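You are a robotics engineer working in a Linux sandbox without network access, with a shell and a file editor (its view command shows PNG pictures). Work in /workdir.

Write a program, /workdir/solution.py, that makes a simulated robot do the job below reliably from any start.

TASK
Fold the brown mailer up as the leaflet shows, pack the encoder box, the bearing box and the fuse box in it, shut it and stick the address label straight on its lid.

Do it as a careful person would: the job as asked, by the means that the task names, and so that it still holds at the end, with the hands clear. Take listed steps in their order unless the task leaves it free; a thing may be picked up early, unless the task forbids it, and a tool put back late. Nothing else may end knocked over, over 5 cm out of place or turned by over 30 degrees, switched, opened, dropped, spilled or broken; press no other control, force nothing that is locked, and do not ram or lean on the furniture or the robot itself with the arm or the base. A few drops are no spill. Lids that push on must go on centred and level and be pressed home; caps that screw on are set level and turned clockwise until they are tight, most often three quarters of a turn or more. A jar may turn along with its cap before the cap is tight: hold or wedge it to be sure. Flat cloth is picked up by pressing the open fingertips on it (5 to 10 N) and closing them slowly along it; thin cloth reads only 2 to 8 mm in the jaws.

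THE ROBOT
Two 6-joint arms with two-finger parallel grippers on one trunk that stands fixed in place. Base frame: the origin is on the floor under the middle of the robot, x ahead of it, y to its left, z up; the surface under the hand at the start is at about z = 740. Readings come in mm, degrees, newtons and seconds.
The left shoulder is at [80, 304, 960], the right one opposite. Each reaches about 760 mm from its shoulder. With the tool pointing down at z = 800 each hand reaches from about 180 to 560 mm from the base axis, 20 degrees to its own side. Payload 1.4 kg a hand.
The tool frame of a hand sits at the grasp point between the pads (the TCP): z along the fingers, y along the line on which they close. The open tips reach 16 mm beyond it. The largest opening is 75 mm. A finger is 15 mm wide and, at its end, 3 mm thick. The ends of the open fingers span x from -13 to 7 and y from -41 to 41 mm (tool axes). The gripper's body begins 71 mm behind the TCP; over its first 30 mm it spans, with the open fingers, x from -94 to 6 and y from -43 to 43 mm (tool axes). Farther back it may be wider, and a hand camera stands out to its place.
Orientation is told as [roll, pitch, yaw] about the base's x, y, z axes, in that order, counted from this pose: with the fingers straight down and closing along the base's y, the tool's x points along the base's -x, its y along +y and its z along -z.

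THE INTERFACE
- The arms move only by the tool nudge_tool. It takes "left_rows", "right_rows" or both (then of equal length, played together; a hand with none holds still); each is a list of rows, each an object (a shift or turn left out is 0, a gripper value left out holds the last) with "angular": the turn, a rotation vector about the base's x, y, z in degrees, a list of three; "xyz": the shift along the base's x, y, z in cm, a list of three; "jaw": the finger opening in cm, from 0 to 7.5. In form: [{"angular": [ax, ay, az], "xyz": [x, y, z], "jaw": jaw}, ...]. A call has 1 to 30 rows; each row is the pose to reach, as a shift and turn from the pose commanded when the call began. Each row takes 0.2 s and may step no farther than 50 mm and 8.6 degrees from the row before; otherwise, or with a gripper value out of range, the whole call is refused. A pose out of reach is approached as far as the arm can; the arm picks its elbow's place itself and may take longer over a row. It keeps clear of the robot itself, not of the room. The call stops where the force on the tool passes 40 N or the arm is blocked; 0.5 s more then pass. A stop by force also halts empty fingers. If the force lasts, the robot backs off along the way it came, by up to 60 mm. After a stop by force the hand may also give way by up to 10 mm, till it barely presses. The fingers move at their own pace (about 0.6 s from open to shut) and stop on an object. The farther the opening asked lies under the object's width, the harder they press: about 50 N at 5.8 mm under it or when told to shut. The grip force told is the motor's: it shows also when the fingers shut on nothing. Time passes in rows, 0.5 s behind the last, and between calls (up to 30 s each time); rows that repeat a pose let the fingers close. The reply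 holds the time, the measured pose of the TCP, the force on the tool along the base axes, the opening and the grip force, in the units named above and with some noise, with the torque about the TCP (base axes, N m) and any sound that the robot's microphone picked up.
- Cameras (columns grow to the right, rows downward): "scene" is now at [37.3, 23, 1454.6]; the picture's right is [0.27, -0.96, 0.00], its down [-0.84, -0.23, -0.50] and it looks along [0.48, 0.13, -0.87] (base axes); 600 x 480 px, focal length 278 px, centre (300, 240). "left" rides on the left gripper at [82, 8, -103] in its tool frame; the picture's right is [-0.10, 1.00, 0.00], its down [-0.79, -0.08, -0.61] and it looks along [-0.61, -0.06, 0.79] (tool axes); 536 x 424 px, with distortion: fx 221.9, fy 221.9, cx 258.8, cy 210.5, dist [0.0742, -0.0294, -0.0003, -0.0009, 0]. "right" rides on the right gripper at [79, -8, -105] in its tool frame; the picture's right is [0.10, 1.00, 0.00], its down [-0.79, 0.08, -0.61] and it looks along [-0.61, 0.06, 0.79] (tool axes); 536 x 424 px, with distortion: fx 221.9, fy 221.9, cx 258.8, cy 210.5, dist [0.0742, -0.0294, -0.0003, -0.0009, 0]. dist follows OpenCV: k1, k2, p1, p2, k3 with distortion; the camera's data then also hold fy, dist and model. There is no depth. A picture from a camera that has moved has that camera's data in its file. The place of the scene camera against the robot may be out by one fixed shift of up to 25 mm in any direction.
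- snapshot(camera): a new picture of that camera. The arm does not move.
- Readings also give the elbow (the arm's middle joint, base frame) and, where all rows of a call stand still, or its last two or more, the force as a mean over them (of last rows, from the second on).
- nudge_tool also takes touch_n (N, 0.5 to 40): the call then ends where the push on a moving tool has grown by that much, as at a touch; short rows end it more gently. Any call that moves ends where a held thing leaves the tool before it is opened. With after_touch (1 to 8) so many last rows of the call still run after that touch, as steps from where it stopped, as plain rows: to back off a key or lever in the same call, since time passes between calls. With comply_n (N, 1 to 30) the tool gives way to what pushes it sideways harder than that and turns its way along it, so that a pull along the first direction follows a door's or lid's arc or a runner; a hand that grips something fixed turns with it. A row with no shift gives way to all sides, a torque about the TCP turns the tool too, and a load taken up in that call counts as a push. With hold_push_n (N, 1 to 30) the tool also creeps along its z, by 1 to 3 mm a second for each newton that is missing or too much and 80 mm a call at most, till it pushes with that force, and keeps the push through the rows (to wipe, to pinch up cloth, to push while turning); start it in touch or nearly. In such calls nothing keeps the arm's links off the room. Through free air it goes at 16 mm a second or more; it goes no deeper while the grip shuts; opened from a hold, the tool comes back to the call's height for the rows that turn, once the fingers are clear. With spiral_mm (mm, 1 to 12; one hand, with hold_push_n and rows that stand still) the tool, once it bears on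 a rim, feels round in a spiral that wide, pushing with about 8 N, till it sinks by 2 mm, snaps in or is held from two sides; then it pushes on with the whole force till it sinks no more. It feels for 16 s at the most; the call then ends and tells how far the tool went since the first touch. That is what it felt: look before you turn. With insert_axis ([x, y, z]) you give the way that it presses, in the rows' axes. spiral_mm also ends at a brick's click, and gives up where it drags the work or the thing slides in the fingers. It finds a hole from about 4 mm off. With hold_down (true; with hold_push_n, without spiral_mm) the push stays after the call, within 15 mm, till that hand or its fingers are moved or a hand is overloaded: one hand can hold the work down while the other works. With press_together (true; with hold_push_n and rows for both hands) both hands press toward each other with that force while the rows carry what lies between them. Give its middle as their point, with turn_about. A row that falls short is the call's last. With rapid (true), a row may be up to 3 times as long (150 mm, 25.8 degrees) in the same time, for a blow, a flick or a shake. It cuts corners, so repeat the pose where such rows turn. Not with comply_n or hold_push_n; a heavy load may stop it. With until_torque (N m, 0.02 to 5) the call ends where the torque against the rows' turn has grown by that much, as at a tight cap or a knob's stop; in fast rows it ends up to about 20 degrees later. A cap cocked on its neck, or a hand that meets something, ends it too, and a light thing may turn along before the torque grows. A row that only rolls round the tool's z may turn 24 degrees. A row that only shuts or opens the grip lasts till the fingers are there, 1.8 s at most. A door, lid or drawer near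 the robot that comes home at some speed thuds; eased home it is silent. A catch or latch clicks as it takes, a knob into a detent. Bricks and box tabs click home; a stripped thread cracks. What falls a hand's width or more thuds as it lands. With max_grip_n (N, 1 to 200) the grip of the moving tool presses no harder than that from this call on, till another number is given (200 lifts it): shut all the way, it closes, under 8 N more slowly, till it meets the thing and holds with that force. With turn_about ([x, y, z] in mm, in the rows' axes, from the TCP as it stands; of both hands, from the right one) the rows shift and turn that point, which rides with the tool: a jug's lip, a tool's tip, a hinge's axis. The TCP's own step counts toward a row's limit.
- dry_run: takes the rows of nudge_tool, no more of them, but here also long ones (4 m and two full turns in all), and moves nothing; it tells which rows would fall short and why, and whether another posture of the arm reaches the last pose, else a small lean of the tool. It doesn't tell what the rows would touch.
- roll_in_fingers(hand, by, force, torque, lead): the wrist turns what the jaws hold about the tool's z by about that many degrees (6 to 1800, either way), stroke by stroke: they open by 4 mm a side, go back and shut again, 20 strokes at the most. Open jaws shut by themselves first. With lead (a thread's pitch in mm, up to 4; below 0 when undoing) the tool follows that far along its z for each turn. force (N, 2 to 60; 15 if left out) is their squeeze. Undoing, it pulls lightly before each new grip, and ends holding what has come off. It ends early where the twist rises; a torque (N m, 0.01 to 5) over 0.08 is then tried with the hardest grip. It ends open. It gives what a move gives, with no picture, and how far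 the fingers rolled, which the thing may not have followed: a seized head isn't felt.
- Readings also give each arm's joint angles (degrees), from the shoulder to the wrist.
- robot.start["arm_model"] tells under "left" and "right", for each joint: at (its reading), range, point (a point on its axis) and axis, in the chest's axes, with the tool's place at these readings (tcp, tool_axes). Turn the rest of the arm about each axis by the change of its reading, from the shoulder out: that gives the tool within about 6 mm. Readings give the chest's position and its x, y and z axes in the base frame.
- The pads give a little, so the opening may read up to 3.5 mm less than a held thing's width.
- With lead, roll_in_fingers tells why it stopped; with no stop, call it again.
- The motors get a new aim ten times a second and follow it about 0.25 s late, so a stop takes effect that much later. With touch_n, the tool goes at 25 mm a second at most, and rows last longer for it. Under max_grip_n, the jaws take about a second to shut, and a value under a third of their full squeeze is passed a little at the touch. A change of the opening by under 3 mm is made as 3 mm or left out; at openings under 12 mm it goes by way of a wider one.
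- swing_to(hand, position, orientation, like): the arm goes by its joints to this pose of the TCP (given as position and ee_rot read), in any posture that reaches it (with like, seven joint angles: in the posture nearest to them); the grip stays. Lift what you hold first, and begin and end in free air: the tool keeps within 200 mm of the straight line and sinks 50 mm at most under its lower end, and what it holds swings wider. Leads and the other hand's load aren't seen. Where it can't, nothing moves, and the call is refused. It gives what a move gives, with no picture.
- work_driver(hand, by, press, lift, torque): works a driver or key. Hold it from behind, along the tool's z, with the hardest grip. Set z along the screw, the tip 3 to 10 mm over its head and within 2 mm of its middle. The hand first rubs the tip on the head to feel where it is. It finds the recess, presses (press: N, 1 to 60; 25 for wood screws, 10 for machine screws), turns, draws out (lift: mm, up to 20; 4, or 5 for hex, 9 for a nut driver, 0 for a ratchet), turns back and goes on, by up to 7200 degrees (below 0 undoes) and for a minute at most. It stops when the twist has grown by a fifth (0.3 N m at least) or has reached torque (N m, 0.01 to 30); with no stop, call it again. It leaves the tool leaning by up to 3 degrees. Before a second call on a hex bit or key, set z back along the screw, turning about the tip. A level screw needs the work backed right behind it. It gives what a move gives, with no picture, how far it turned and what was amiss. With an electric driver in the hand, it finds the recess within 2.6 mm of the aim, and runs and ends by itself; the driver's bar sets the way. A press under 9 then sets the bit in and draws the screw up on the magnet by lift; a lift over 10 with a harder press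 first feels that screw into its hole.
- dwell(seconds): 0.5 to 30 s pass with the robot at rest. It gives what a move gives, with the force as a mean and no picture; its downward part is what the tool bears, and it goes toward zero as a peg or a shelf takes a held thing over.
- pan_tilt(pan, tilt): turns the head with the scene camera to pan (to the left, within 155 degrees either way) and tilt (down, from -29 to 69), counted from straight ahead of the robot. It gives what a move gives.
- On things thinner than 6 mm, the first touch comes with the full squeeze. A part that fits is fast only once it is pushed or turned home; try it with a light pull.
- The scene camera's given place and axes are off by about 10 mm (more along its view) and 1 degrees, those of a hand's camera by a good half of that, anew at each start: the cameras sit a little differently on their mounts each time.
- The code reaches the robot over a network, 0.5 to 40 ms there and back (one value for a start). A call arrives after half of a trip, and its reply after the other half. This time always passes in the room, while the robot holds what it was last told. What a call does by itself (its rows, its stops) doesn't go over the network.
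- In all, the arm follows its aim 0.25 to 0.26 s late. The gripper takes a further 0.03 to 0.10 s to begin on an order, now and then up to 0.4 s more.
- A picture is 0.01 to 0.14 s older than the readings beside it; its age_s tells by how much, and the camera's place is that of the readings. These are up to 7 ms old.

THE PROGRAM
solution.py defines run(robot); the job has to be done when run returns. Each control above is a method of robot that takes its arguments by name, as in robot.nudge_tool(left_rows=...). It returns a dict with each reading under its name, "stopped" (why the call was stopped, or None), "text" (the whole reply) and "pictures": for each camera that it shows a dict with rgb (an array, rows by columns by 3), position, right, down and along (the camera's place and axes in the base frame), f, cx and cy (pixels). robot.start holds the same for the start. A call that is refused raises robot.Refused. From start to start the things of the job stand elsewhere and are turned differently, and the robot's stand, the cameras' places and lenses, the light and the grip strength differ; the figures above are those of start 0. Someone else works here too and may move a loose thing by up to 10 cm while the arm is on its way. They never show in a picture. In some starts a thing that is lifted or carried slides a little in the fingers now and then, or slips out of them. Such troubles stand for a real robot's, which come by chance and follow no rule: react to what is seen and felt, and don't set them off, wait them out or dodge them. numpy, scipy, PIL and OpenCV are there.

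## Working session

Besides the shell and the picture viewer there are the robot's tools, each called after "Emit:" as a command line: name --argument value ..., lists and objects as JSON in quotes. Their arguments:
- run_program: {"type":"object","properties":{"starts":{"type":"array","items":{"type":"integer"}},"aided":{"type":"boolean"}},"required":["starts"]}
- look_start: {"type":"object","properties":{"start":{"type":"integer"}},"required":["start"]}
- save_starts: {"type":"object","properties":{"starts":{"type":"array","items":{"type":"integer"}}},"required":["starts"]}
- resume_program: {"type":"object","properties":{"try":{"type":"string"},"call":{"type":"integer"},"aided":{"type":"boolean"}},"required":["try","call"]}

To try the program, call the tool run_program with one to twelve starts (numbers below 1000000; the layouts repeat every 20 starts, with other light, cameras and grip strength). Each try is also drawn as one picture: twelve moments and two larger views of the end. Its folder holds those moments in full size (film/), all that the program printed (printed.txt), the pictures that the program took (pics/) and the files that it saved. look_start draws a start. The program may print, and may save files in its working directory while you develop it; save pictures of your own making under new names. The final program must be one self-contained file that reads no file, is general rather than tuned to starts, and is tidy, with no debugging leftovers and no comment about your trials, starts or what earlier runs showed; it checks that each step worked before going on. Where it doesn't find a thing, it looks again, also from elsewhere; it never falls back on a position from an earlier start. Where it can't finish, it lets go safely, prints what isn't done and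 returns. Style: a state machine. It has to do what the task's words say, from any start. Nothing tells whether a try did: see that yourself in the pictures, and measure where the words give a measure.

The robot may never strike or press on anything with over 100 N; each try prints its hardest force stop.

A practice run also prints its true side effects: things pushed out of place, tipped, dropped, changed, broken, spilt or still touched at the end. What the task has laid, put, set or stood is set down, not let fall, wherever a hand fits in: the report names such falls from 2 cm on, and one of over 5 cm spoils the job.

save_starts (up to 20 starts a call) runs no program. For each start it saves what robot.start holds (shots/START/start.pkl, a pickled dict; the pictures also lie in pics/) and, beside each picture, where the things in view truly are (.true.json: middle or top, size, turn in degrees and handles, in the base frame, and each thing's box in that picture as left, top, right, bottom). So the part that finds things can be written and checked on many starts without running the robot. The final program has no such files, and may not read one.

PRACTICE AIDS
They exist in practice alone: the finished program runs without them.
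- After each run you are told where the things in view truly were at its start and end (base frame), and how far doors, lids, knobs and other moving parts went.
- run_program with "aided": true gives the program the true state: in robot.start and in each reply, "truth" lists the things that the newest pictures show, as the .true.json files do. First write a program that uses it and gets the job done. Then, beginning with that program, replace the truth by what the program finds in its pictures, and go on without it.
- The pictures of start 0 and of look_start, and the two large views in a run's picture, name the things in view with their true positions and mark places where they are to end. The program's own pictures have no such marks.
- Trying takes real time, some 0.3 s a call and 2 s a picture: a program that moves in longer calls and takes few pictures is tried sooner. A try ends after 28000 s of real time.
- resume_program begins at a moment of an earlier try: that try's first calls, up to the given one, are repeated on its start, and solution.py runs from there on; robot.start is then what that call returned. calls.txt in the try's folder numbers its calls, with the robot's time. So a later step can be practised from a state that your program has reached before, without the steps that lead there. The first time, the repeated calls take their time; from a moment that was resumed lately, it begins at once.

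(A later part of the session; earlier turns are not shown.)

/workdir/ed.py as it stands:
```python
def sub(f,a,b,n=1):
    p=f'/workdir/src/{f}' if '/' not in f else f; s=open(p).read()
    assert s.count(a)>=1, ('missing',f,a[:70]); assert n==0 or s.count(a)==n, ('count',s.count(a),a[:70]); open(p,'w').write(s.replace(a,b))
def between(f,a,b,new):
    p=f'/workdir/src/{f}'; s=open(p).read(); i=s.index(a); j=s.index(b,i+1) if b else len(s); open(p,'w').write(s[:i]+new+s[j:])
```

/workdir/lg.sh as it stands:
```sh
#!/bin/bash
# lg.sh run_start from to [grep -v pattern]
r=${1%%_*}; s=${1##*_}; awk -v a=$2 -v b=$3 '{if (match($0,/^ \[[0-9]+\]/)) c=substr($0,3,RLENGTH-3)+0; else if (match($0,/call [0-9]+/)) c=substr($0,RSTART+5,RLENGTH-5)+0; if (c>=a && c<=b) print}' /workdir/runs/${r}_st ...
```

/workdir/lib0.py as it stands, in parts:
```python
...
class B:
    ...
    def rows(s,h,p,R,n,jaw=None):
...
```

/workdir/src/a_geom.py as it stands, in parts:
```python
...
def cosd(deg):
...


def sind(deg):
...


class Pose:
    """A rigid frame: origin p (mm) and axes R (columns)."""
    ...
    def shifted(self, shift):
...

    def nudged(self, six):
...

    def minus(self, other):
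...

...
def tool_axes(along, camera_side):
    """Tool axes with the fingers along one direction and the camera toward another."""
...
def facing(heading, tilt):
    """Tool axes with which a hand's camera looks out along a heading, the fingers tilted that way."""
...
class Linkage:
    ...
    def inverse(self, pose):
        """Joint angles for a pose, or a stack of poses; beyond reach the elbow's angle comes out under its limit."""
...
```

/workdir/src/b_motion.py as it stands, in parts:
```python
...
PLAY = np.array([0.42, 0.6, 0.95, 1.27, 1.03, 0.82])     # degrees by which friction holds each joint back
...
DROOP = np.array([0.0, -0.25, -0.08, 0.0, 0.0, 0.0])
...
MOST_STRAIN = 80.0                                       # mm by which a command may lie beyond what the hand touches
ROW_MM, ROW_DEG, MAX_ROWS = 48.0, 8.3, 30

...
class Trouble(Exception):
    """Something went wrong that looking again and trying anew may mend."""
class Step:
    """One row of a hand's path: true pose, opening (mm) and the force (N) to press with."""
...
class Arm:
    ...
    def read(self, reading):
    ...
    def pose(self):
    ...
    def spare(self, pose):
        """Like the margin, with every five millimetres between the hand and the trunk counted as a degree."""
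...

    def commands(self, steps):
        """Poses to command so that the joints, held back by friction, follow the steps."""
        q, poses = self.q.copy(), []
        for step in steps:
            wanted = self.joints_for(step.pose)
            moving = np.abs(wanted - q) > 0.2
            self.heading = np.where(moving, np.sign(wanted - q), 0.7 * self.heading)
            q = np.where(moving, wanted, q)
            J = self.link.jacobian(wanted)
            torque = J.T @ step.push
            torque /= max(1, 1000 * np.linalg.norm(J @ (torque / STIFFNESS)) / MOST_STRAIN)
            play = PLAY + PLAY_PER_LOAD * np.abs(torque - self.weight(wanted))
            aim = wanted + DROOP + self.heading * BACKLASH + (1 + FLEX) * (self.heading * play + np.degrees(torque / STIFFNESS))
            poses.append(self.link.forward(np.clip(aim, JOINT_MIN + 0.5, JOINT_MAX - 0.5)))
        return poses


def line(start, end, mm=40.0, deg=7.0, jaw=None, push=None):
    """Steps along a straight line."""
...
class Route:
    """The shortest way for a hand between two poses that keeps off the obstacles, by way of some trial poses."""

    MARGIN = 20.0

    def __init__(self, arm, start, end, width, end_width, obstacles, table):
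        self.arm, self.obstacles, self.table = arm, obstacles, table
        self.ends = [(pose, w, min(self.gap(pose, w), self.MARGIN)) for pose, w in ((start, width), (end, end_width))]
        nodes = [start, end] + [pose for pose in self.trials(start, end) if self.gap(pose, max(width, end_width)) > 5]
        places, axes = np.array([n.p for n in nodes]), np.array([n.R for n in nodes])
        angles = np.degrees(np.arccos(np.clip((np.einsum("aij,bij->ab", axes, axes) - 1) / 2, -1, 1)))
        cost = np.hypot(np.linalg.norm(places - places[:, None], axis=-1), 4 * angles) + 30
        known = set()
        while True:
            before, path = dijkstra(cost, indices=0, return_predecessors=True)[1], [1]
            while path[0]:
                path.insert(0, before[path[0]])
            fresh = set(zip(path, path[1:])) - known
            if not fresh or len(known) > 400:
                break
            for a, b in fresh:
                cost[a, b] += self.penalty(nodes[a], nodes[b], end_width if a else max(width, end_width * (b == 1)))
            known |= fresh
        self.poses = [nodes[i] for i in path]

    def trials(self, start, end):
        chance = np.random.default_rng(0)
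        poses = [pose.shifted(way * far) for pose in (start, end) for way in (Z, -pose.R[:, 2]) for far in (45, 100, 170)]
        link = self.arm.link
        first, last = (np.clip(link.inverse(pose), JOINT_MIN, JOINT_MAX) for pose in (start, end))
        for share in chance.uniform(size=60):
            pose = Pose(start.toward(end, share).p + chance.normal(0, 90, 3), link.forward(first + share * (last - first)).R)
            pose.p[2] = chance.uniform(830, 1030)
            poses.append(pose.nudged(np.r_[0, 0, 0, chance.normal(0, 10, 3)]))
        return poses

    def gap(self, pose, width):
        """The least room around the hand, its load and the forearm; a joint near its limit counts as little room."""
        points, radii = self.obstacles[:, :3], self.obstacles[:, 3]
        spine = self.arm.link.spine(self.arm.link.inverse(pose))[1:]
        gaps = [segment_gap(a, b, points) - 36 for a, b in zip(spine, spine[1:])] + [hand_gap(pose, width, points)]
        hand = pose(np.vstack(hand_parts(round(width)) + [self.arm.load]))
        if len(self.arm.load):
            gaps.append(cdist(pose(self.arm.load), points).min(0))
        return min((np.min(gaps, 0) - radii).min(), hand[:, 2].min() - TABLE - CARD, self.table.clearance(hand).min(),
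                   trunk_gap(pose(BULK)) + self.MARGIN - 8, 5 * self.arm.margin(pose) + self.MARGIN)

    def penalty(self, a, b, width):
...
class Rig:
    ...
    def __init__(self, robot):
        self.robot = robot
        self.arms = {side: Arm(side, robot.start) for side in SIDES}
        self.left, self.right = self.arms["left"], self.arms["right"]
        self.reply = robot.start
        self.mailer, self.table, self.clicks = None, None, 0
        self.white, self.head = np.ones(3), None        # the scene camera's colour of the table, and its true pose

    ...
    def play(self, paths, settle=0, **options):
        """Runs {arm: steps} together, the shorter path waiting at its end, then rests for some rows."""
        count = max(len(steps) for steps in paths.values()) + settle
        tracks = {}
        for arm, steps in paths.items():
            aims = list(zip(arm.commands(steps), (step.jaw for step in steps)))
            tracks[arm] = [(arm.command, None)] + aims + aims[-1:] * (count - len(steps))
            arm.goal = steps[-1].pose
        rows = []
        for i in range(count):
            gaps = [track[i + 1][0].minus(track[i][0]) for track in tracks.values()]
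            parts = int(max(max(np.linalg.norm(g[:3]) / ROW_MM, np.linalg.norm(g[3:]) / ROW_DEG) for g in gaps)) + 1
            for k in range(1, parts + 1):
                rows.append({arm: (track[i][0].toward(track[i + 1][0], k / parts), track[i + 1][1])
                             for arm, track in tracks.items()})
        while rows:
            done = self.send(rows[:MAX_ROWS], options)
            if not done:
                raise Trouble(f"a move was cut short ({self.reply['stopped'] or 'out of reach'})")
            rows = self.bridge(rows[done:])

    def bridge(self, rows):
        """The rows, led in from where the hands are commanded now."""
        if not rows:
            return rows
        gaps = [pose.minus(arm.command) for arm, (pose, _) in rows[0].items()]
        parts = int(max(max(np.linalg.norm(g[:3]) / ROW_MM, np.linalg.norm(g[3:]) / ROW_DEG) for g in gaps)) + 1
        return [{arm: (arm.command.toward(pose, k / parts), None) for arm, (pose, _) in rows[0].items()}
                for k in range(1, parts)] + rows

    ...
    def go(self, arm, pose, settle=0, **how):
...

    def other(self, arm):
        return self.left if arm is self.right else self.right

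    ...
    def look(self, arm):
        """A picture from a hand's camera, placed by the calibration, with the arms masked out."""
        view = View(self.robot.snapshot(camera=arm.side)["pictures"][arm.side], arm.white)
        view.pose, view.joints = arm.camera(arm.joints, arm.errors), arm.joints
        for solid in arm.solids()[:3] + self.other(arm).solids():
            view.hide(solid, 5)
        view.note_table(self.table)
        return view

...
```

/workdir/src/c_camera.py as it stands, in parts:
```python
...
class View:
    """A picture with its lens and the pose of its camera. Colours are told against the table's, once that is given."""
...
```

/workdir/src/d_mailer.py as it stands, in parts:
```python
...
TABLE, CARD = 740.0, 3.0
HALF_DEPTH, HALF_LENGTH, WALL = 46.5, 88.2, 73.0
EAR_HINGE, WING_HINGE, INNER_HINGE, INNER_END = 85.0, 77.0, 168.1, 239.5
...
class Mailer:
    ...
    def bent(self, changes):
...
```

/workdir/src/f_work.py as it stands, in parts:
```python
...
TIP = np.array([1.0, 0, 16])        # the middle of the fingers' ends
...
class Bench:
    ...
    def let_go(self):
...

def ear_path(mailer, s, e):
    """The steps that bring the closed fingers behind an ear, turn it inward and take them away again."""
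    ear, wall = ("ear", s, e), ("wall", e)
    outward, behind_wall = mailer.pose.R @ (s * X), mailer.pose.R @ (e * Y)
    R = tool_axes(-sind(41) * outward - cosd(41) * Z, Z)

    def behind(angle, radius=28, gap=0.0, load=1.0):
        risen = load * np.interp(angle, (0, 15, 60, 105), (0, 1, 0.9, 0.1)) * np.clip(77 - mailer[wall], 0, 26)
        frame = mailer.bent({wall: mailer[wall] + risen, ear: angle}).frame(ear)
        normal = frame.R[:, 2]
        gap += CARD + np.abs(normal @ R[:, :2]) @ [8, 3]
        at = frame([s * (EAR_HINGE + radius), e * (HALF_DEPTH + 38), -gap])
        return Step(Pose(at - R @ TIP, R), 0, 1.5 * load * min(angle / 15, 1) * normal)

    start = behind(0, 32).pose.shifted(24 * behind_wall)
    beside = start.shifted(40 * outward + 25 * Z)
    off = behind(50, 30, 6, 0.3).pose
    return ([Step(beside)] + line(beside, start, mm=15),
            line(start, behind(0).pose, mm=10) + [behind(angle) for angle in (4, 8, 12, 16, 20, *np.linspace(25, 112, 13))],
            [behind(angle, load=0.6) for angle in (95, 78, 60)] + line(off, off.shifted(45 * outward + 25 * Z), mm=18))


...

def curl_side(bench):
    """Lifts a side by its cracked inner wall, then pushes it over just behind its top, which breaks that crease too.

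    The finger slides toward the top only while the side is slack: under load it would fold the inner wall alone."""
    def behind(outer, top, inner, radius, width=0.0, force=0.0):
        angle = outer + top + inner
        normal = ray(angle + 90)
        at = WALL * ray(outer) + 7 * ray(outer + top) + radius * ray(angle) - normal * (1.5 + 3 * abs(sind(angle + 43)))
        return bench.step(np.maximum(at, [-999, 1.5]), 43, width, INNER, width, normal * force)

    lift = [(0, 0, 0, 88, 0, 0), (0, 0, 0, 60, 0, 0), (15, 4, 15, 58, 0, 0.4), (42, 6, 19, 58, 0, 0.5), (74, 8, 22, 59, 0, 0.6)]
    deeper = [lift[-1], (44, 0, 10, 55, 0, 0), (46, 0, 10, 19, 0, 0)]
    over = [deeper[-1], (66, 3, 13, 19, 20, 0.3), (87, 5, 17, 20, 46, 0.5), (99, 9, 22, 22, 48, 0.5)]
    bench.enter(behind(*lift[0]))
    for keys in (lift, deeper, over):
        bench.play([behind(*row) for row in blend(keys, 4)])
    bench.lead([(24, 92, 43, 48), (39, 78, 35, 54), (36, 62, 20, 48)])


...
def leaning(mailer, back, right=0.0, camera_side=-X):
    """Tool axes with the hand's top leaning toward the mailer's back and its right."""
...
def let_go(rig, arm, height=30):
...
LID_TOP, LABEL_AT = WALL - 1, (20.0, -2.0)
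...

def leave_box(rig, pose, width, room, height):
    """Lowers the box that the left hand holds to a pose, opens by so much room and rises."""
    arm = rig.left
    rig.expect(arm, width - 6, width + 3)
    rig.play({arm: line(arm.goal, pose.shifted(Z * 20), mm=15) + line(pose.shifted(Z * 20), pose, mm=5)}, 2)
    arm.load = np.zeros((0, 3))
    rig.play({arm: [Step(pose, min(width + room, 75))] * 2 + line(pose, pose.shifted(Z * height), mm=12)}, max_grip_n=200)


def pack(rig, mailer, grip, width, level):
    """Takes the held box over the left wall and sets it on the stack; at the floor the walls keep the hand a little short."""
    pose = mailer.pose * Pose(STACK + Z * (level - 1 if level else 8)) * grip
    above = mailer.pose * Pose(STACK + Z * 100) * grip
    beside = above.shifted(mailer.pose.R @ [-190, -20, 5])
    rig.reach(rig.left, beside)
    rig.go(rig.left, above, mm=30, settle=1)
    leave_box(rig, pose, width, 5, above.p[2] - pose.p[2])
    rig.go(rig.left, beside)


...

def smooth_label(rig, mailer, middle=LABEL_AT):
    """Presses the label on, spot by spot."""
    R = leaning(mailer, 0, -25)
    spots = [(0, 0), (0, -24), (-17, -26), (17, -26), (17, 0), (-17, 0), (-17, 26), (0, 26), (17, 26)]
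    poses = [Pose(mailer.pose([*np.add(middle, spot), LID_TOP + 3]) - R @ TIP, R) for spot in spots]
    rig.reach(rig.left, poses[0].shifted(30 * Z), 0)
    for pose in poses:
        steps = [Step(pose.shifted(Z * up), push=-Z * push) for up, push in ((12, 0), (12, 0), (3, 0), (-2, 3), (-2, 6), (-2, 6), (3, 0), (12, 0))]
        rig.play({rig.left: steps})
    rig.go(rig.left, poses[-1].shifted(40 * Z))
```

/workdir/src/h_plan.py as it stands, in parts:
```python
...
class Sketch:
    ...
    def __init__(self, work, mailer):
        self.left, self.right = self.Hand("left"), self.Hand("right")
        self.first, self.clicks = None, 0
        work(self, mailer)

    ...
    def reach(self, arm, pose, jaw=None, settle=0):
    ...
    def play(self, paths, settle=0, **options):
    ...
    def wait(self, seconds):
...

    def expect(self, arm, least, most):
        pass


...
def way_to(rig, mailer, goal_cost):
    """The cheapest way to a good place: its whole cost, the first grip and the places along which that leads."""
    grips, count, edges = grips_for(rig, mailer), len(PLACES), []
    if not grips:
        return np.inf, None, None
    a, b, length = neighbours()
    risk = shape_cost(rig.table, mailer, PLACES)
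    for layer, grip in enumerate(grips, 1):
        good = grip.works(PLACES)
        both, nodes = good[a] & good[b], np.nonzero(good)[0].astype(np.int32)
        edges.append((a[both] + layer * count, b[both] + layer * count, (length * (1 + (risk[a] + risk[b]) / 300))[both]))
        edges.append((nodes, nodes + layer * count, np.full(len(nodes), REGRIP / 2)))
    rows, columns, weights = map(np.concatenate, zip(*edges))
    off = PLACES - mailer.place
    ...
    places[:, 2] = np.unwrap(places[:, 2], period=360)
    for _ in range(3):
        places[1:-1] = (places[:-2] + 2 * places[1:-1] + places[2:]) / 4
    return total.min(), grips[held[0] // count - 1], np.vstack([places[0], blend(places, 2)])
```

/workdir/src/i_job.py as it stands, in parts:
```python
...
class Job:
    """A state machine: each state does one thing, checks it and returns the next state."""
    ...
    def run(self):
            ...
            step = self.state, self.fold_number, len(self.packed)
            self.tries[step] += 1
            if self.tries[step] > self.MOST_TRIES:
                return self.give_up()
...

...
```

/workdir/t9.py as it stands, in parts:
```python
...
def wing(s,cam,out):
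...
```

```bash
cd /workdir && sed -n 1,110p src/d_mailer.py; grep -n 'def hand_parts' -A22 src/a_geom.py
```

```text
# ---------------------------------------------------------------- the mailer
# Its frame lies in the middle of its floor's upper face: x along its length, y toward the lid.
# Panels are drawn where they lie in the flat blank; -1 names its left side and +1 its right.

TABLE, CARD = 740.0, 3.0
HALF_DEPTH, HALF_LENGTH, WALL = 46.5, 88.2, 73.0
EAR_HINGE, WING_HINGE, INNER_HINGE, INNER_END = 85.0, 77.0, 168.1, 239.5
LID_HINGE, TUCK_HINGE = 119.4, 209.1
EAR = [(85, 49.7), (123, 49.7), (126.7, 53.5), (126.7, 102), (101.5, 116.5), (85, 117.7)]
WING = [(77, 122), (90, 124), (105, 130), (120, 140), (133, 153), (140.7, 161), (140.7, 180.5), (77, 202.5)]


class Panel:
    def __init__(self, name, parent, hinge, out, outline):
        self.name, self.parent = name, parent
        self.hinge = np.array([*hinge, -CARD / 2])
        self.out = np.array(out, float)
        self.outline = np.array(outline, float)
        if cv2.contourArea(self.outline.astype(np.float32), True) < 0:
            self.outline = self.outline[::-1]


def across(half):
    """An outline that is the same left and right."""
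    return half + [(-x, y) for x, y in half[::-1]]


def side_panels(s):
    strip = lambda half: [(s * x, y) for x, y in half] + [(s * x, -y) for x, y in half[::-1]]
    return [
        Panel(("outer", s), "floor", (s * HALF_LENGTH, 0), s * X, strip([(88.2, 48), (161.5, 48)])),
        Panel(("top", s), ("outer", s), (s * 161.2, 0), s * X, strip([(161.2, 44), (168.1, 43.7)])),
        Panel(("inner", s), ("top", s), (s * INNER_HINGE, 0), s * X,
              strip([(168.1, 43.6), (239.4, 41.1), (239.4, 9), (243, 7)])),
        Panel(("ear", s, -1), ("wall", -1), (s * EAR_HINGE, 0), s * X, [(s * x, -y) for x, y in EAR]),
        Panel(("ear", s, 1), ("wall", 1), (s * EAR_HINGE, 0), s * X, [(s * x, y) for x, y in EAR]),
        Panel(("wing", s), "lid", (s * WING_HINGE, 0), s * X, [(s * x, y) for x, y in WING])]


PANELS = [
    Panel("floor", None, (0, 0), X, across([(88.2, -46.5), (88.2, 46.5)])),
    Panel(("wall", -1), "floor", (0, -HALF_DEPTH), -Y, across([(85, -46.5), (85, -119), (11, -119), (8, -111), (1, -108)])),
    Panel(("wall", 1), "floor", (0, HALF_DEPTH), Y, across([(85, 46.5), (85, 119.4)])),
    Panel("lid", ("wall", 1), (0, LID_HINGE), Y, across([(77.4, 119.4), (77.4, 209.6)])),
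    Panel("tuck", "lid", (0, TUCK_HINGE), Y, across([(72, 209.1), (71, 257), (69, 264), (64, 271), (57, 275)])),
] + side_panels(-1) + side_panels(1)
FRONT, BACK = ("wall", -1), ("wall", 1)
INDEX = {panel.name: i for i, panel in enumerate(PANELS)}


def rim_samples(spacing=4.0, phase=0.5):
    """Points on the panels' borders, the outward direction at each and the panel it belongs to."""
    points, outward, owner = [], [], []
    for i, panel in enumerate(PANELS):
        for a, b in zip(panel.outline, np.roll(panel.outline, -1, 0)):
            n = int(np.linalg.norm(b - a) / spacing) + (phase == 0)
            for k in range(n):
                points.append([*(a + (b - a) * (k + phase) / n), -CARD / 2])
                outward.append(unit([b[1] - a[1], a[0] - b[0], 0]))
                owner.append(i)
    return np.array(points), np.array(outward), np.array(owner)


def panel_map():
    """For each half millimetre of the flat blank, the panel there, or -1."""
    chart = np.full((1200, 1200), -1, np.int16)
    for i, panel in enumerate(PANELS):
        cv2.fillPoly(chart, [np.round((panel.outline + 300) * 32).astype(np.int32)], i, shift=4)
    return chart


RIM, RIM_OUT, RIM_PANEL = rim_samples()
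CORNERS, _, CORNER_PANEL = rim_samples(45.0, 0.0)
PANEL_MAP = panel_map()
GRID = np.argwhere(PANEL_MAP[::36, ::36] >= 0) * 36
SKIN = np.vstack([RIM[::3], np.c_[GRID[:, ::-1] / 2 - 300, np.full(len(GRID), -CARD / 2)]])
SKIN_PANEL = np.r_[RIM_PANEL[::3], PANEL_MAP[tuple(GRID.T)]]


class Mailer:
    """Where the mailer lies and how far each of its creases is bent."""

    def __init__(self, place, angles=None):
        self.place = np.array(place, float)
        self.angles = np.zeros(len(PANELS)) if angles is None else np.array(angles, float)
        self.pose = flat_pose(place[0], place[1], TABLE + CARD, place[2])
        self.frames = [self.pose]
        for panel, angle in zip(PANELS[1:], self.angles[1:]):
            R = turn(np.array([panel.out[1], -panel.out[0], 0]) * angle)
            self.frames.append(self.frames[INDEX[panel.parent]] * Pose(panel.hinge - R @ panel.hinge, R))
        self.origins = np.array([frame.p for frame in self.frames])
        self.axes = np.array([frame.R for frame in self.frames])

    def __getitem__(self, name):
        return self.angles[INDEX[name]]

    def locked(self, s):
        return self["outer", s] > 80 and self["inner", s] > 80 and self["top", s] < 110

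    def frame(self, name):
        return self.frames[INDEX[name]]

    def bent(self, changes):
        angles = self.angles.copy()
        for name, angle in changes.items():
            angles[INDEX[name]] = angle
        return Mailer(self.place, angles)

174:def hand_parts(width):
175-    """The hand as convex clouds of points in its tool's axes: two fingers, body, wrist and camera."""
176-    block = lambda xs, ys, zs: np.array([(x, y, z) for x in xs for y in ys for z in zs], float)
177-    finger = np.vstack([block((-9, 7), (0, 3), (16,)), block((-32, 7), (0, 6), (-14,)), block((-75, 7), (0, 25), (-53, -70))])
178-    return [(finger + Y * width / 2) * [1, s, 1] for s in (-1, 1)] + [
179-        block((-94, -44, 8), (-44, 0, 44), (-60, -101)), block((-80, -8), (-36, 36), (-101, -200)),
180-        block((60, 110), (-30, 30), (-90, -135))]
181-
182-
183-@functools.cache
184-def hand_faces(width):
185-    """The planes that bound each of the hand's parts."""
186-    return [np.unique(ConvexHull(part).equations.round(3), axis=0) for part in hand_parts(width)]
187-
188-
189-def hand_gap(pose, width, points):
190-    """How far each point lies from the hand, at the least."""
191-    local = (points - pose.p) @ pose.R
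192-    return np.min([(local @ faces[:, :3].T + faces[:, 3]).max(1) for faces in hand_faces(round(width))], 0)
193-
194-
195-def segment_gap(a, b, points):
196-    along = np.clip((points - a) @ (b - a) / ((b - a) @ (b - a)), 0, 1)
```

```bash
cd /workdir && python3 - <<'E'
from ed import *
s=open('src/f_work.py').read()
a=s.index("def ear_path("); b=s.index("def curl_side(")
new='''def ear_path(mailer, s, e, rise, radius):
    """The steps that bring the closed fingers behind an ear, turn it inward and take them away again.

    The wall is taken to rise by so many degrees under the push. At the back the hand ducks under the lid's wing."""
    ear, wall = ("ear", s, e), ("wall", e)
    outward, behind_wall = mailer.pose.R @ (s * X), mailer.pose.R @ (e * Y)

    def behind(angle, farther=0.0, gap=0.0, load=1.0):
        lean = 41 + np.interp(angle, (10, 55), (0, 10)) * (e > 0)
        R = tool_axes(-sind(lean) * outward - cosd(lean) * Z, Z)
        risen = load * np.interp(angle, (0, 15, 60, 105), (0, 1, 0.9, 0.1)) * np.clip(77 - mailer[wall], 0, rise)
        frame = mailer.bent({wall: mailer[wall] + risen, ear: angle}).frame(ear)
        normal = frame.R[:, 2]
        gap += CARD + np.abs(normal @ R[:, :2]) @ [8, 3]
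        at = frame([s * (EAR_HINGE + radius + farther), e * (HALF_DEPTH + 38), -gap])
        return Step(Pose(at - R @ TIP, R), 0, 1.5 * load * min(angle / 15, 1) * normal)

    start = behind(0, 4).pose.shifted(24 * behind_wall)
    beside = start.shifted(40 * outward + 25 * Z)
    off = behind(50, 2, 6, 0.3).pose
    return ([Step(beside)] + line(beside, start, mm=15),
            line(start, behind(0).pose, mm=10) + [behind(angle) for angle in (4, 8, 12, 16, 20, *np.linspace(25, 112, 13))],
            [behind(angle, load=0.6) for angle in (95, 78, 60)] + line(off, off.shifted(45 * outward + 25 * Z), mm=18))


def fold_ear(rig, mailer, s, e):
    """Pokes an ear of the leaning front or back wall inward from behind, each attempt a little differently."""
    manners = [(26, 28), (16, 24), (26, 22)] if s < 0 else [(17, 27), (8, 24), (26, 22)]
    entry, push, back = ear_path(mailer, s, e, *manners[rig.attempt % 3])
    rig.reach(rig.left, entry[0].pose, 0)
    rig.play({rig.left: entry[1:]}, 1)
    rig.play({rig.left: push}, 1)
    rig.play({rig.left: back})


'''
open('src/f_work.py','w').write(s[:a]+new+s[b:])
sub('h_plan.py',"self.first, self.clicks = None, 0","self.first, self.clicks, self.attempt = None, 0, 0")
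sub('b_motion.py',"self.mailer, self.table, self.clicks = None, None, 0","self.mailer, self.table, self.clicks, self.attempt = None, None, 0, 0")
sub('i_job.py',"            self.tries[step] += 1\n","            self.rig.attempt = self.tries[step]\n            self.tries[step] += 1\n")
sub('b_motion.py',"ROW_MM, ROW_DEG, MAX_ROWS = 48.0, 8.3, 30","ROW_MM, ROW_DEG, ROW_JOINT_DEG, MAX_ROWS = 48.0, 8.3, 12.0, 30")
sub('b_motion.py','''            gaps = [track[i + 1][0].minus(track[i][0]) for track in tracks.values()]
            parts = int(max(max(np.linalg.norm(g[:3]) / ROW_MM, np.linalg.norm(g[3:]) / ROW_DEG) for g in gaps)) + 1
''','''            parts = max(arm.rows_between(track[i][0], track[i + 1][0]) for arm, track in tracks.items())
''')
sub('b_motion.py','''        gaps = [pose.minus(arm.command) for arm, (pose, _) in rows[0].items()]
        parts = int(max(max(np.linalg.norm(g[:3]) / ROW_MM, np.linalg.norm(g[3:]) / ROW_DEG) for g in gaps)) + 1
''','''        parts = max(arm.rows_between(arm.command, pose) for arm, (pose, _) in rows[0].items())
''')
sub('b_motion.py','''    def commands(self, steps):''','''    def rows_between(self, a, b):
        """How many rows it takes from one command to another, for the tool's step and the joints' pace."""
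        gap, swing = b.minus(a), np.abs(self.link.inverse(b) - self.link.inverse(a)).max()
        return int(max(np.linalg.norm(gap[:3]) / ROW_MM, np.linalg.norm(gap[3:]) / ROW_DEG, min(swing / ROW_JOINT_DEG, 6))) + 1

    def caught_up(self):
        return self.stopped or (np.abs(self.link.inverse(self.command) - DROOP - self.q) < 1.6 * PLAY + 0.5).all()

    def commands(self, steps):''')
sub('b_motion.py','''        view = View(self.robot.snapshot(camera=arm.side)["pictures"][arm.side], arm.white)
''','''        for _ in range(3):
            if not arm.caught_up():
                self.wait(0.6)
        view = View(self.robot.snapshot(camera=arm.side)["pictures"][arm.side], arm.white)
''')
E
cat > exp.py <<'E'
Job.MOST_TRIES=1
def fold_ear(rig, mailer, s, e):
    entry, push, back = ear_path(mailer, s, e, *((26,28) if s<0 else (17,27)))
    rig.reach(rig.left, entry[0].pose, 0)
    rig.play({rig.left: entry[1:]}, 1)
    for i in range(0,len(push),2): rig.play({rig.left: push[i:i+2]})
    rig.play({rig.left: back})
    if isinstance(rig,Rig) and e>0: raise SystemExit
E
./mk.sh; grep -n 'def inverse' -A32 src/a_geom.py | head -50
```

```text
145:    def inverse(self, pose):
146-        """Joint angles for a pose, or a stack of poses; beyond reach the elbow's angle comes out under its limit."""
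147-        x, y, up = np.moveaxis(pose.p - pose.R @ WRIST_TO_TCP - self.root, -1, 0)
148-        azimuth = np.degrees(np.arctan2(y, x))
149-        along, across = pose.R[..., 2], pose.R[..., 0]
150-        ahead = lambda v: v[..., 0] * cosd(azimuth) + v[..., 1] * sind(azimuth)
151-        aside = lambda v: v[..., 1] * cosd(azimuth) - v[..., 0] * sind(azimuth)
152-        swing = np.degrees(np.arcsin(np.clip(aside(along), -1, 1)))
153-        pitch = wrap(np.degrees(np.arctan2(-along[..., 2], ahead(along))) - 90) + 90
154-        out = np.hypot(x, y) - 20 - WRIST * cosd(pitch)
155-        up = up + WRIST * sind(pitch)
156-        fore = np.linalg.norm(FOREARM)
157-        c = (out ** 2 + up ** 2 - UPPER_ARM ** 2 - fore ** 2) / (2 * UPPER_ARM * fore)
158-        bend = np.arccos(np.clip(c, -1, 1))
159-        q2 = np.degrees(np.arctan2(out, up) - np.arctan2(fore * np.sin(bend), UPPER_ARM + fore * np.cos(bend)))
160-        q3 = np.degrees(bend + np.arctan2(FOREARM[2], FOREARM[0]))
161-        forward = ahead(across) * cosd(pitch) - across[..., 2] * sind(pitch)
162-        upward = ahead(across) * sind(pitch) + across[..., 2] * cosd(pitch)
163-        roll = np.degrees(np.arctan2(aside(across) * cosd(swing) - forward * sind(swing), -upward))
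164-        s = self.sign
165-        return np.stack([s * azimuth, q2, q3 - 100 * np.maximum(c - 1, 0), pitch - q2 - q3 + 90, 90 - s * swing, s * roll], -1)
166-
167-    def jacobian(self, q):
168-        """Metres of the TCP per radian of each joint."""
169-        pose, points, axes = self.chain(q)
170-        return np.cross(axes, (pose.p - points) / 1000).T
171-
172-
173-@functools.cache
174-def hand_parts(width):
175-    """The hand as convex clouds of points in its tool's axes: two fingers, body, wrist and camera."""
176-    block = lambda xs, ys, zs: np.array([(x, y, z) for x in xs for y in ys for z in zs], float)
177-    finger = np.vstack([block((-9, 7), (0, 3), (16,)), block((-32, 7), (0, 6), (-14,)), block((-75, 7), (0, 25), (-53, -70))])
```

Emit:
resume_program --try "156_start1" --call 423 --aided true

```text
start 1: the program ran to its end; ended at 783 s after 24 calls; force stops 1, the hardest at 40 N; side effects: parcel left side is still touched; parcel left inner is still touched; picture: runs/157_start1/film.png
truly, at the start (base frame, mm): brown mailer middle [427.0, -65.0, 741.0], turned 126.0 degrees; encoder box middle [253.0, 381.0, 748.0], turned 120.0 degrees; brown mailer inside top [423.0, -68.0, 743.0], turned 126.0 degrees; bearing box middle [396.0, 306.0, 748.0], turned 122.0 degrees; fuse box middle [193.0, 179.0, 748.0], turned 61.0 degrees; address label middle [410.0, -426.0, 815.0], turned -85.0 degrees; brown mailer right inner wall middle [307.0, 100.0, 741.0], turned to -0.0 degrees (shut 90.0, open 0.0); brown mailer right wall top middle [330.0, 68.0, 741.0], turned to -0.0 degrees (shut 90.0, open 0.0); brown mailer right outer wall middle [353.0, 36.0, 741.0], turned to -0.0 degrees (shut 90.0, open 0.0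); brown mailer right front ear middle [431.0, 68.0, 741.0], turned to -0.0 degrees (shut 90.0, open 0.0); brown mailer right back ear middle [299.0, -28.0, 741.0], turned to 0.0 degrees (shut 90.0, open 0.0); label feeder middle [456.0, -422.0, 777.0], turned -85.0 degrees; brown mailer right lid wing middle [234.0, -77.0, 741.0], turned to 0.0 degrees (shut 90.0, open 0.0); brown mailer front wall middle [494.0, -17.0, 741.0], turned to -0.0 degrees (shut 90.0, open 0.0); brown mailer back wall middle [359.0, -114.0, 741.0], turned to -0.0 degrees (shut 90.0, open 0.0); brown mailer left lid wing middle [355.0, -245.0, 741.0], turned to 0.0 degrees (shut 90.0, open 0.0)
truly, at the end (base frame, mm): brown mailer middle [414.0, 84.0, 741.0], turned 90.0 degrees; encoder box middle [252.0, 546.0, 748.0], turned -143.0 degrees; brown mailer inside top [410.0, 84.0, 743.0], turned 90.0 degrees; bearing box middle [453.0, 500.0, 748.0], turned -153.0 degrees; fuse box middle [552.0, 458.0, 748.0], turned 17.0 degrees; address label middle [410.0, -426.0, 815.0], turned -85.0 degrees; brown mailer left wall top middle [414.0, -1.0, 815.0], turned to 88.8 degrees (shut 90.0, open 0.0); brown mailer left inner wall middle [414.0, 2.0, 779.0], turned to 91.7 degrees (shut 90.0, open 0.0); brown mailer left outer wall middle [414.0, -5.0, 778.0], turned to 89.8 degrees (shut 90.0, open 0.0); brown mailer left back ear middle [360.0, -2.0, 781.0], turned to 89.3 degrees (shut 90.0, open 0.0); brown mailer left front ear middle [472.0, -1.0, 780.0], turned to 89.3 degrees (shut 90.0, open 0.0); brown mailer right inner wall middle [412.0, 287.0, 747.0], turned to 8.2 degrees (shut 90.0, open 0.0); brown mailer right back ear middle [354.0, 182.0, 777.0], turned to 45.0 degrees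 (shut 90.0, open 0.0); brown mailer right wall top middle [412.0, 248.0, 742.0], turned to -0.2 degrees (shut 90.0, open 0.0); brown mailer right lid wing middle [288.0, 186.0, 827.0], turned to 0.2 degrees (shut 90.0, open 0.0); brown mailer right outer wall middle [413.0, 209.0, 742.0], turned to 0.0 degrees (shut 90.0, open 0.0)
truly, parts that move: brown mailer right inner wall turns from 90 (shut) to 0 (open) degrees: -0 at the start, -0 to 27.5 on the way, 8.2 at the end; brown mailer right wall top turns from 90 (shut) to 0 (open) degrees: -0 at the start, -0.2 to 3.5 on the way, -0.2 at the end; brown mailer right outer wall turns from 90 (shut) to 0 (open) degrees: -0 at the start, -0.2 to 0.9 on the way, 0 at the end; brown mailer right front ear turns from 90 (shut) to 0 (open) degrees: -0 at the start, -0 to 96.4 on the way, 47.2 at the end; brown mailer right back ear turns from 90 (shut) to 0 (open) degrees: 0 at the start, -0.1 to 93.1 on the way, 45 at the end; brown mailer right lid wing turns from 90 (shut) to 0 (open) degrees: 0 at the start, 0 to 0.3 on the way, 0.2 at the end; brown mailer front wall turns from 90 (shut) to 0 (open) degrees: -0 at the start, -0 to 110 on the way, 43.9 at the end; brown mailer back wall turns from 90 (shut) to 0 (open) degrees: -0 at the start, -0 to 129.2 on the way, 47.9 at the end
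restored /workdir/runs/156_start1/ck_423_fold6.pkl 0.3
END fold 6 0 t=783 M[414.  84.  90.] F=44 B=48 T=15 Lo=90 Lt=89 Li=92 Lfe=89 Lbe=89 Ri=8 Rfe=47 Rbe=45
```

```bash
cd /workdir; W=200 ./lg.sh 157_1 423 999 | tail -28
```

```text
== fold6 turn the right ears in call 423 t=753 real=0 M[413 89 91] F=44 B=48 T=15 Lo=88 Lt=89 Li=90 Lfe=88 Lbe=88 Ri=8 Rfe=47 Rbe=19
 [429] GLANCE True d[-1.9 -5.4 -361 ]
 [431] take_wall: r[-87,0,46] e[-2,0,1] w14.3 M[414 86 90] |r f-:Lo0 f-:Lt1 f+:Li1
 [432] take_wall: r[-85,0,46] e[-2,0,1] w9.1 M[413 84 91] Lo=90 Li=92 Lfe=89 Lbe=89 |r f-:Lo-1 f-:Lt-1 f+:Lt0 f+:Li0
 [433] take_wall: r[-85,0,46] e[0,0,0] w9.1 |r f-:Lo-1 f-:Lt-1 f+:Lt0 f+:Li-0
 [435] fold_ear: l[121,106,23] e[0,5,1] 
 [436] fold_ear: l[120,81,24] e[2,-4,2] 
 [437] fold_ear: l[121,70,26] e[3,-4,0] |l f-:Rbe-2 f+:Rbe2
 [438] fold_ear: l[121,60,33] e[2,-6,2] M[413 84 91] Rbe=31 |l f-:Rbe-2 f+:Rbe0
 [439] fold_ear: l[121,57,36] e[2,-4,2] M[413 84 91] Rbe=35 |l f-:Rbe-2 f+:Rbe0
 [440] fold_ear: l[118,57,37] e[1,-3,1] M[414 84 90] Rbe=39 |l f-:Rbe-1 f+:Rbe0
 [441] fold_ear: l[115,53,39] e[0,-1,0] M[414 84 90] Rbe=47 |l f-:Rbe-1 f+:Rbe1
 [442] fold_ear: l[111,51,41] e[1,1,0] M[414 84 90] Rbe=53 |l f-:Rbe-1 f+:Rbe-0
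 [443] fold_ear: l[104,53,41] e[0,5,-2] M[414 84 90] Rbe=61 |l f-:Rbe-1 f+:Rbe-1
 [444] fold_ear: l[97,55,41] e[1,6,-4] M[414 84 90] Rbe=71 |l f-:Rbe-1 f+:Rbe-0
 [445] fold_ear: l[89,59,41] e[1,6,-4] M[414 84 90] Rbe=86 |l f-:Rbe-0 f+:Rbe-2
 [446] fold_ear: l[86,56,42] e[2,4,-3] M[414 84 90] Rbe=93 |l f-:Rbe-1 f+:Rbe-1
 [447] fold_ear: l[168,57,62] e[3,-7,1] M[414 84 90] Rbe=45
END fold 6 0 t=783 M[414 84 90] F=44 B=48 T=15 Lo=90 Lt=89 Li=92 Lfe=89 Lbe=89 Ri=8 Rfe=47 Rbe=45
```

```bash
cd /workdir && for s in 0 3 4 5; do grep -B2 -A1 'STOP.*40 N\|STOP.*force' runs/156_start$s/log.txt | cut -c1-200| tail -5; echo; done; grep -n 'smooth_label' runs/156_start0/log.txt | cut -c1-150 | tail -10
```

```text
== smooth  call 603 t=1050 real=2039 M[384.  50. -49.] F=89 B=91 Lid=92 T=89 Lo=90 Lt=88 Li=91 Lfe=89 Lbe=89 Lw=94 Ro=90 Rt=88 Ri=92 Rfe=89 Rbe=89 Rw=92
 [608] SEE 3v 1162/1219 d[3.7 1.7 0.5] Lid=89/92 Lw=89/94! Rt=90/88 Rw=89/92
   STOP 611 stopped in row 6 (left hand): the force on the tool passed its limit at 40 N (the readings are from after the stop); the commanded pose is now the measured one
 [611] smooth_label: l[11,-7,72] e[0,0,0] w0.0 M[385.  50. -49.]  |l f-:Lid-0 f+:Lid-0

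--
 [684] SEE 3v 1144/1187 d[ 1.8  1.7 -0.6] Lid=89/92 T=86/88 Lw=89/94! Rw=89/93
 [687] smooth_label: l[15,0,85] e[1,2,-2] w0.0  |l 
   STOP 688 stopped in row 6 (left hand): the force on the tool passed its limit at 40 N (the readings are from after the stop); the commanded pose is now the measured one
 [688] smooth_label: l[14,-26,72] e[0,0,0] w0.0  |l f-:Lid1 f+:Lid1


 [616] SEE 3v 1153/1191 d[2.6 1.  0.1] Lid=89/92 Lw=89/94! Rw=89/93!
 [619] smooth_label: l[17,-3,90] e[-1,2,3] w0.0  |l 
   STOP 620 stopped in row 6 (left hand): the force on the tool passed its limit at 40 N (the readings are from after the stop); the commanded pose is now the measured one
 [620] smooth_label: l[13,-31,72] e[0,0,0] w0.0  |l f-:Lid-0 f+:Lid-0

380: [629] smooth_label: l[19,-4,87] e[2,1,0] w0.0 M[385.  51. -49.]  |l 
381: [630] smooth_label: l[20,-31,87] e[3,-1,0] w0.0  |l 
382: [631] smooth_label: l[3,-32,87] e[3,0,0] w0.0  |l 
383: [632] smooth_label: l[36,-30,88] e[3,2,1] w0.0  |l 
384: [633] smooth_label: l[35,0,87] e[1,5,0] w0.0  |l 
385: [634] smooth_label: l[3,-4,88] e[4,2,1] w0.0  |l 
386: [635] smooth_label: l[2,24,88] e[2,4,1] w0.0  |l 
387: [636] smooth_label: l[20,22,87] e[3,2,0] w0.0  |l 
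388: [637] smooth_label: l[36,21,86] e[3,0,-1] w0.0  |l 
389: [638] smooth_label: l[40,22,117] e[6,1,2] w0.0  |l 
```

```bash
cd /workdir && ls runs/156_start7 | grep -v '^ck_\|^fit_'; grep -h 'leave_box' runs/156_start[0345]/log.txt | awk 'NR%2==1' | cut -c1-130 | head -30; W=150 ./lg.sh 156_7 566 580
```

```text
calls.txt
cks.txt
film
film.png
log.txt
pics
printed.txt
solution.py
 [45] leave_box: l[-222,-218,-1] e[2,0,0] w47.7  |l 
 [62] leave_box: l[-331,-243,7] e[3,1,8] w51.8  |l 
 [494] leave_box: l[-3,3,19] e[-2,0,3] w51.5  |l f-:F1@[7,-50,-40] f+:B-3@[4,45,-40] f+:Lid-4@[4,45,-40]
 [513] leave_box: l[-4,2,22] e[-4,-1,-1] w47.7  |l f+:B-0@[8,46,-38] f+:Lid-0@[8,46,-38]
 [532] leave_box: l[-2,2,39] e[-2,-1,0] w41.6  |l 
 [49] leave_box: l[-590,73,4] e[0,0,5] w41.6  |l 
 [59] leave_box: l[-566,-108,-1] e[1,-2,0] w47.7  |l 
 [69] leave_box: l[-525,141,1] e[-2,-1,2] w51.7  |l 
 [552] leave_box: l[-3,3,18] e[-2,1,3] w51.5 M[385.  44. -50.] t1  |l f-:F1@[9,-50,-42] f+:B-3@[3,45,-40] f+:Lid-4@[4,45,-40]
 [571] leave_box: l[-2,2,24] e[-2,-1,1] w47.7  |l f+:B1@[9,46,-36] f+:Lid1@[9,46,-36]
 [590] leave_box: l[-1,3,43] e[-1,0,4] w41.4  |l 
 [45] leave_box: l[-463,-114,4] e[2,-1,5] w51.6  |l 
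 [55] leave_box: l[-572,-92,6] e[-1,-1,7] w41.4  |l 
 [559] leave_box: l[-2,1,18] e[-2,-2,2] w51.5  |l f-:F-1@[7,-48,-41] f+:B-2@[4,47,-41] f+:Lid-2@[4,47,-41]
 [611] leave_box: l[-2,1,21] e[-2,-2,-2] w47.7  |l f+:B1@[9,46,-39] f+:Lid1@[5,46,-38]
 [630] leave_box: l[0,1,42] e[0,-2,3] w41.2  |l 
 [45] leave_box: l[-539,285,6] e[0,-3,7] w41.5  |l 
 [55] leave_box: l[-456,377,3] e[0,0,4] w51.6  |l 
 [65] leave_box: l[-407,470,-1] e[1,-1,0] w47.9  |l 
 [503] leave_box: l[-5,5,20] e[-4,2,4] w51.4  |l f+:B-4@[2,43,-39] f+:Lid-4@[3,43,-39]
 [522] leave_box: l[-6,3,21] e[-6,0,-2] w47.8  |l f+:B-0@[5,45,-38] f+:Lid-0@[5,45,-39]
 [541] leave_box: l[-3,6,43] e[-3,3,4] w41.2  |l 
 [567] pack: l[0,3,109] e[0,0,1] w0.6 
!! TROUBLE pack1 the left hand holds 1 mm instead of 42 to 51
 [568] free_hands: l[-5,5,178] e[2,2,1] w20.6 
 resync left
 resync right
 [577] SEE 3v 1100/1143 d[1.5 -2.9 0.6] Rw=93/90
== pack1 call 577 t=1027 real=2058 M[381 65 -51] F=89 B=89 Lid=-54 T=64 Lo=90 Lt=89 Li=91 Lfe=89 Lbe=89 Lw=94 Ro=90 Rt=89 Ri=90 Rfe=89 Rbe=89 Rw=90
 box 576_left bearing box None ([366.0, 469.0, 757.0], -144.0, 25)
 box 577_right bearing box None ([366.0, 469.0, 757.0], -144.0, 25)
 box 579_left bearing box None ([366.0, 469.0, 757.0], -144.0, 25)
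 box 584_left bearing box (array([374.5, 472.1, 35.6]), 744) ([366.0, 469.0, 757.0], -144.0, 25)
```

```bash
cd /workdir && python3 - <<'E'
from ed import *
sub('f_work.py',"[(26, 28), (16, 24), (26, 22)] if s < 0 else [(17, 27), (8, 24), (26, 22)]","[(24, 27), (14, 24), (26, 21)] if s < 0 else [(9, 25), (3, 22), (18, 23)]")
sub('f_work.py',"""    rig.play({rig.left: push}, 1)
    rig.play({rig.left: back})""","""    for part in (push[:8], push[8:14]):
        rig.play({rig.left: part})
    rig.play({rig.left: push[14:]}, 1)
    rig.play({rig.left: back})""")
# smoothing
s=open('src/f_work.py').read()
a=s.index("def smooth_label(")
s=s[:a]+'''def smooth_label(rig, mailer, middle=LABEL_AT):
    """Presses the label on, spot by spot."""
    R = leaning(mailer, 25, -10)
    spots = [(0, 0), (0, -22), (-17, -25), (17, -25), (17, 0), (-17, 0), (-17, 25), (0, 25), (17, 25)]
    poses = [Pose(mailer.pose([*np.add(middle, spot), LID_TOP + 3]) - R @ TIP, R) for spot in spots]
    rig.reach(rig.left, poses[0].shifted(30 * Z), 0)
    for pose in poses:
        at = lambda up, push=0.0: Step(pose.shifted(Z * up), push=-Z * push)
        rig.play({rig.left: [at(14), at(14), at(8), at(3), at(-1)]})
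        rig.play({rig.left: [at(-1, 1.5), at(-1, 3), at(-1, 4.5), at(-1, 4.5), at(-1, 2), at(3), at(14)]})
    rig.go(rig.left, poses[-1].shifted(40 * Z))
'''
open('src/f_work.py','w').write(s)
sub('f_work.py','''    arm.load = np.zeros((0, 3))
    rig.play({arm: [Step(pose, min(width + room, 75))]''','''    rig.expect_at(arm, pose, 16)
    arm.load = np.zeros((0, 3))
    rig.play({arm: [Step(pose, min(width + room, 75))]''')
sub('b_motion.py','''    def other(self, arm):''','''    def expect_at(self, arm, pose, within):
        if (off := np.linalg.norm(arm.pose.p - pose.p)) > within:
            raise Trouble(f"the {arm.side} hand is held up {off:.0f} mm from where it should be")

    def other(self, arm):''')
sub('h_plan.py','''    def expect(self, arm, least, most):
        pass
''','''    def expect(self, arm, *what):
        pass

    expect_at = expect
''')
sub('f_work.py','''    rig.reach(rig.left, beside)
    rig.go(rig.left, above, mm=30, settle=1)
''','''    rig.reach(rig.left, beside.shifted(-65 * Z))
    rig.play({rig.left: line(rig.left.goal, beside, mm=30) + line(beside, above, mm=30)}, 1)
''')
sub('f_work.py','''def leave_box(''','''def topple_box(rig, box):
    """Lays a box that stands on its side flat again by a push high on the face that bears its sticker."""
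    arm = rig.left
    heading = np.degrees(np.arctan2(*(box.pose.p - arm.link.root)[1::-1]))
    at = lambda off, R: Pose(box.pose([0, off, 0.8 * box.size[2]]), R) * Pose(-TIP)
    R = max((facing(heading + aside, tilt) for aside in (-40, 0, 40) for tilt in (0, 12, -12, 25)),
            key=lambda R: min(arm.spare(at(40, R)), arm.spare(at(-20, R)), 6))
    rig.reach(arm, at(40, R).shifted(35 * Z), 0)
    rig.play({arm: line(arm.goal, at(40, R), mm=12) + line(at(40, R), at(-20, R), mm=5)}, 1)
    let_go(rig, arm, 50)


def leave_box(''')
# low routes
sub('b_motion.py','''    """The shortest way for a hand between two poses that keeps off the obstacles, by way of some trial poses."""
''','''    """The shortest way for a hand between two poses that keeps off the obstacles, by way of some trial poses.

    What is carried from one low pose to another stays low where it can, and goes round other things."""
''')
sub('b_motion.py','''        self.arm, self.obstacles, self.table = arm, obstacles, table
''','''        self.arm, self.obstacles, self.table = arm, obstacles, table
        self.low = len(arm.load) > 0 and max(start.p[2], end.p[2]) < TABLE + 80
''')
sub('b_motion.py','''        cost = np.hypot(np.linalg.norm(places - places[:, None], axis=-1), 4 * angles) + 30
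''','''        cost = np.hypot(np.linalg.norm((places - places[:, None]) * [1, 1, 1 + 5 * self.low], axis=-1), 4 * angles) + 30
''')
sub('b_motion.py','''        for share in chance.uniform(size=60):
''','''        for i, share in enumerate(chance.uniform(size=60 + 40 * self.low)):
''')
sub('b_motion.py','''            pose.p[2] = chance.uniform(830, 1030)
            poses.append(pose.nudged(np.r_[0, 0, 0, chance.normal(0, 10, 3)]))
''','''            pose.p[2] = chance.uniform(830, 1030) if i < 60 else max(start.p[2], end.p[2])
            poses.append(pose.nudged(np.r_[0, 0, 0, chance.normal(0, 10, 3) * (i < 60)]))
''')
sub('b_motion.py','''            gaps.append(cdist(pose(self.arm.load), points).min(0))
''','''            gaps.append(cdist(pose(self.arm.load), points).min(0))
        if self.low and pose.p[2] < TABLE + 80:
            hand = np.vstack([hand, pose(self.arm.load) * [1, 1, 0] + Z * (TABLE + CARD + self.MARGIN)])
''')
E
grep -n "def facing" -A6 src/a_geom.py
```

```text
98:def facing(heading, tilt):
99-    """Tool axes with which a hand's camera looks out along a heading, the fingers tilted that way."""
100-    way = np.array([cosd(heading), sind(heading), 0])
101-    return tool_axes(way * sind(tilt) - Z * cosd(tilt), -way)
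102-
103-
104-# ---------------------------------------------------------------- kinematics
```

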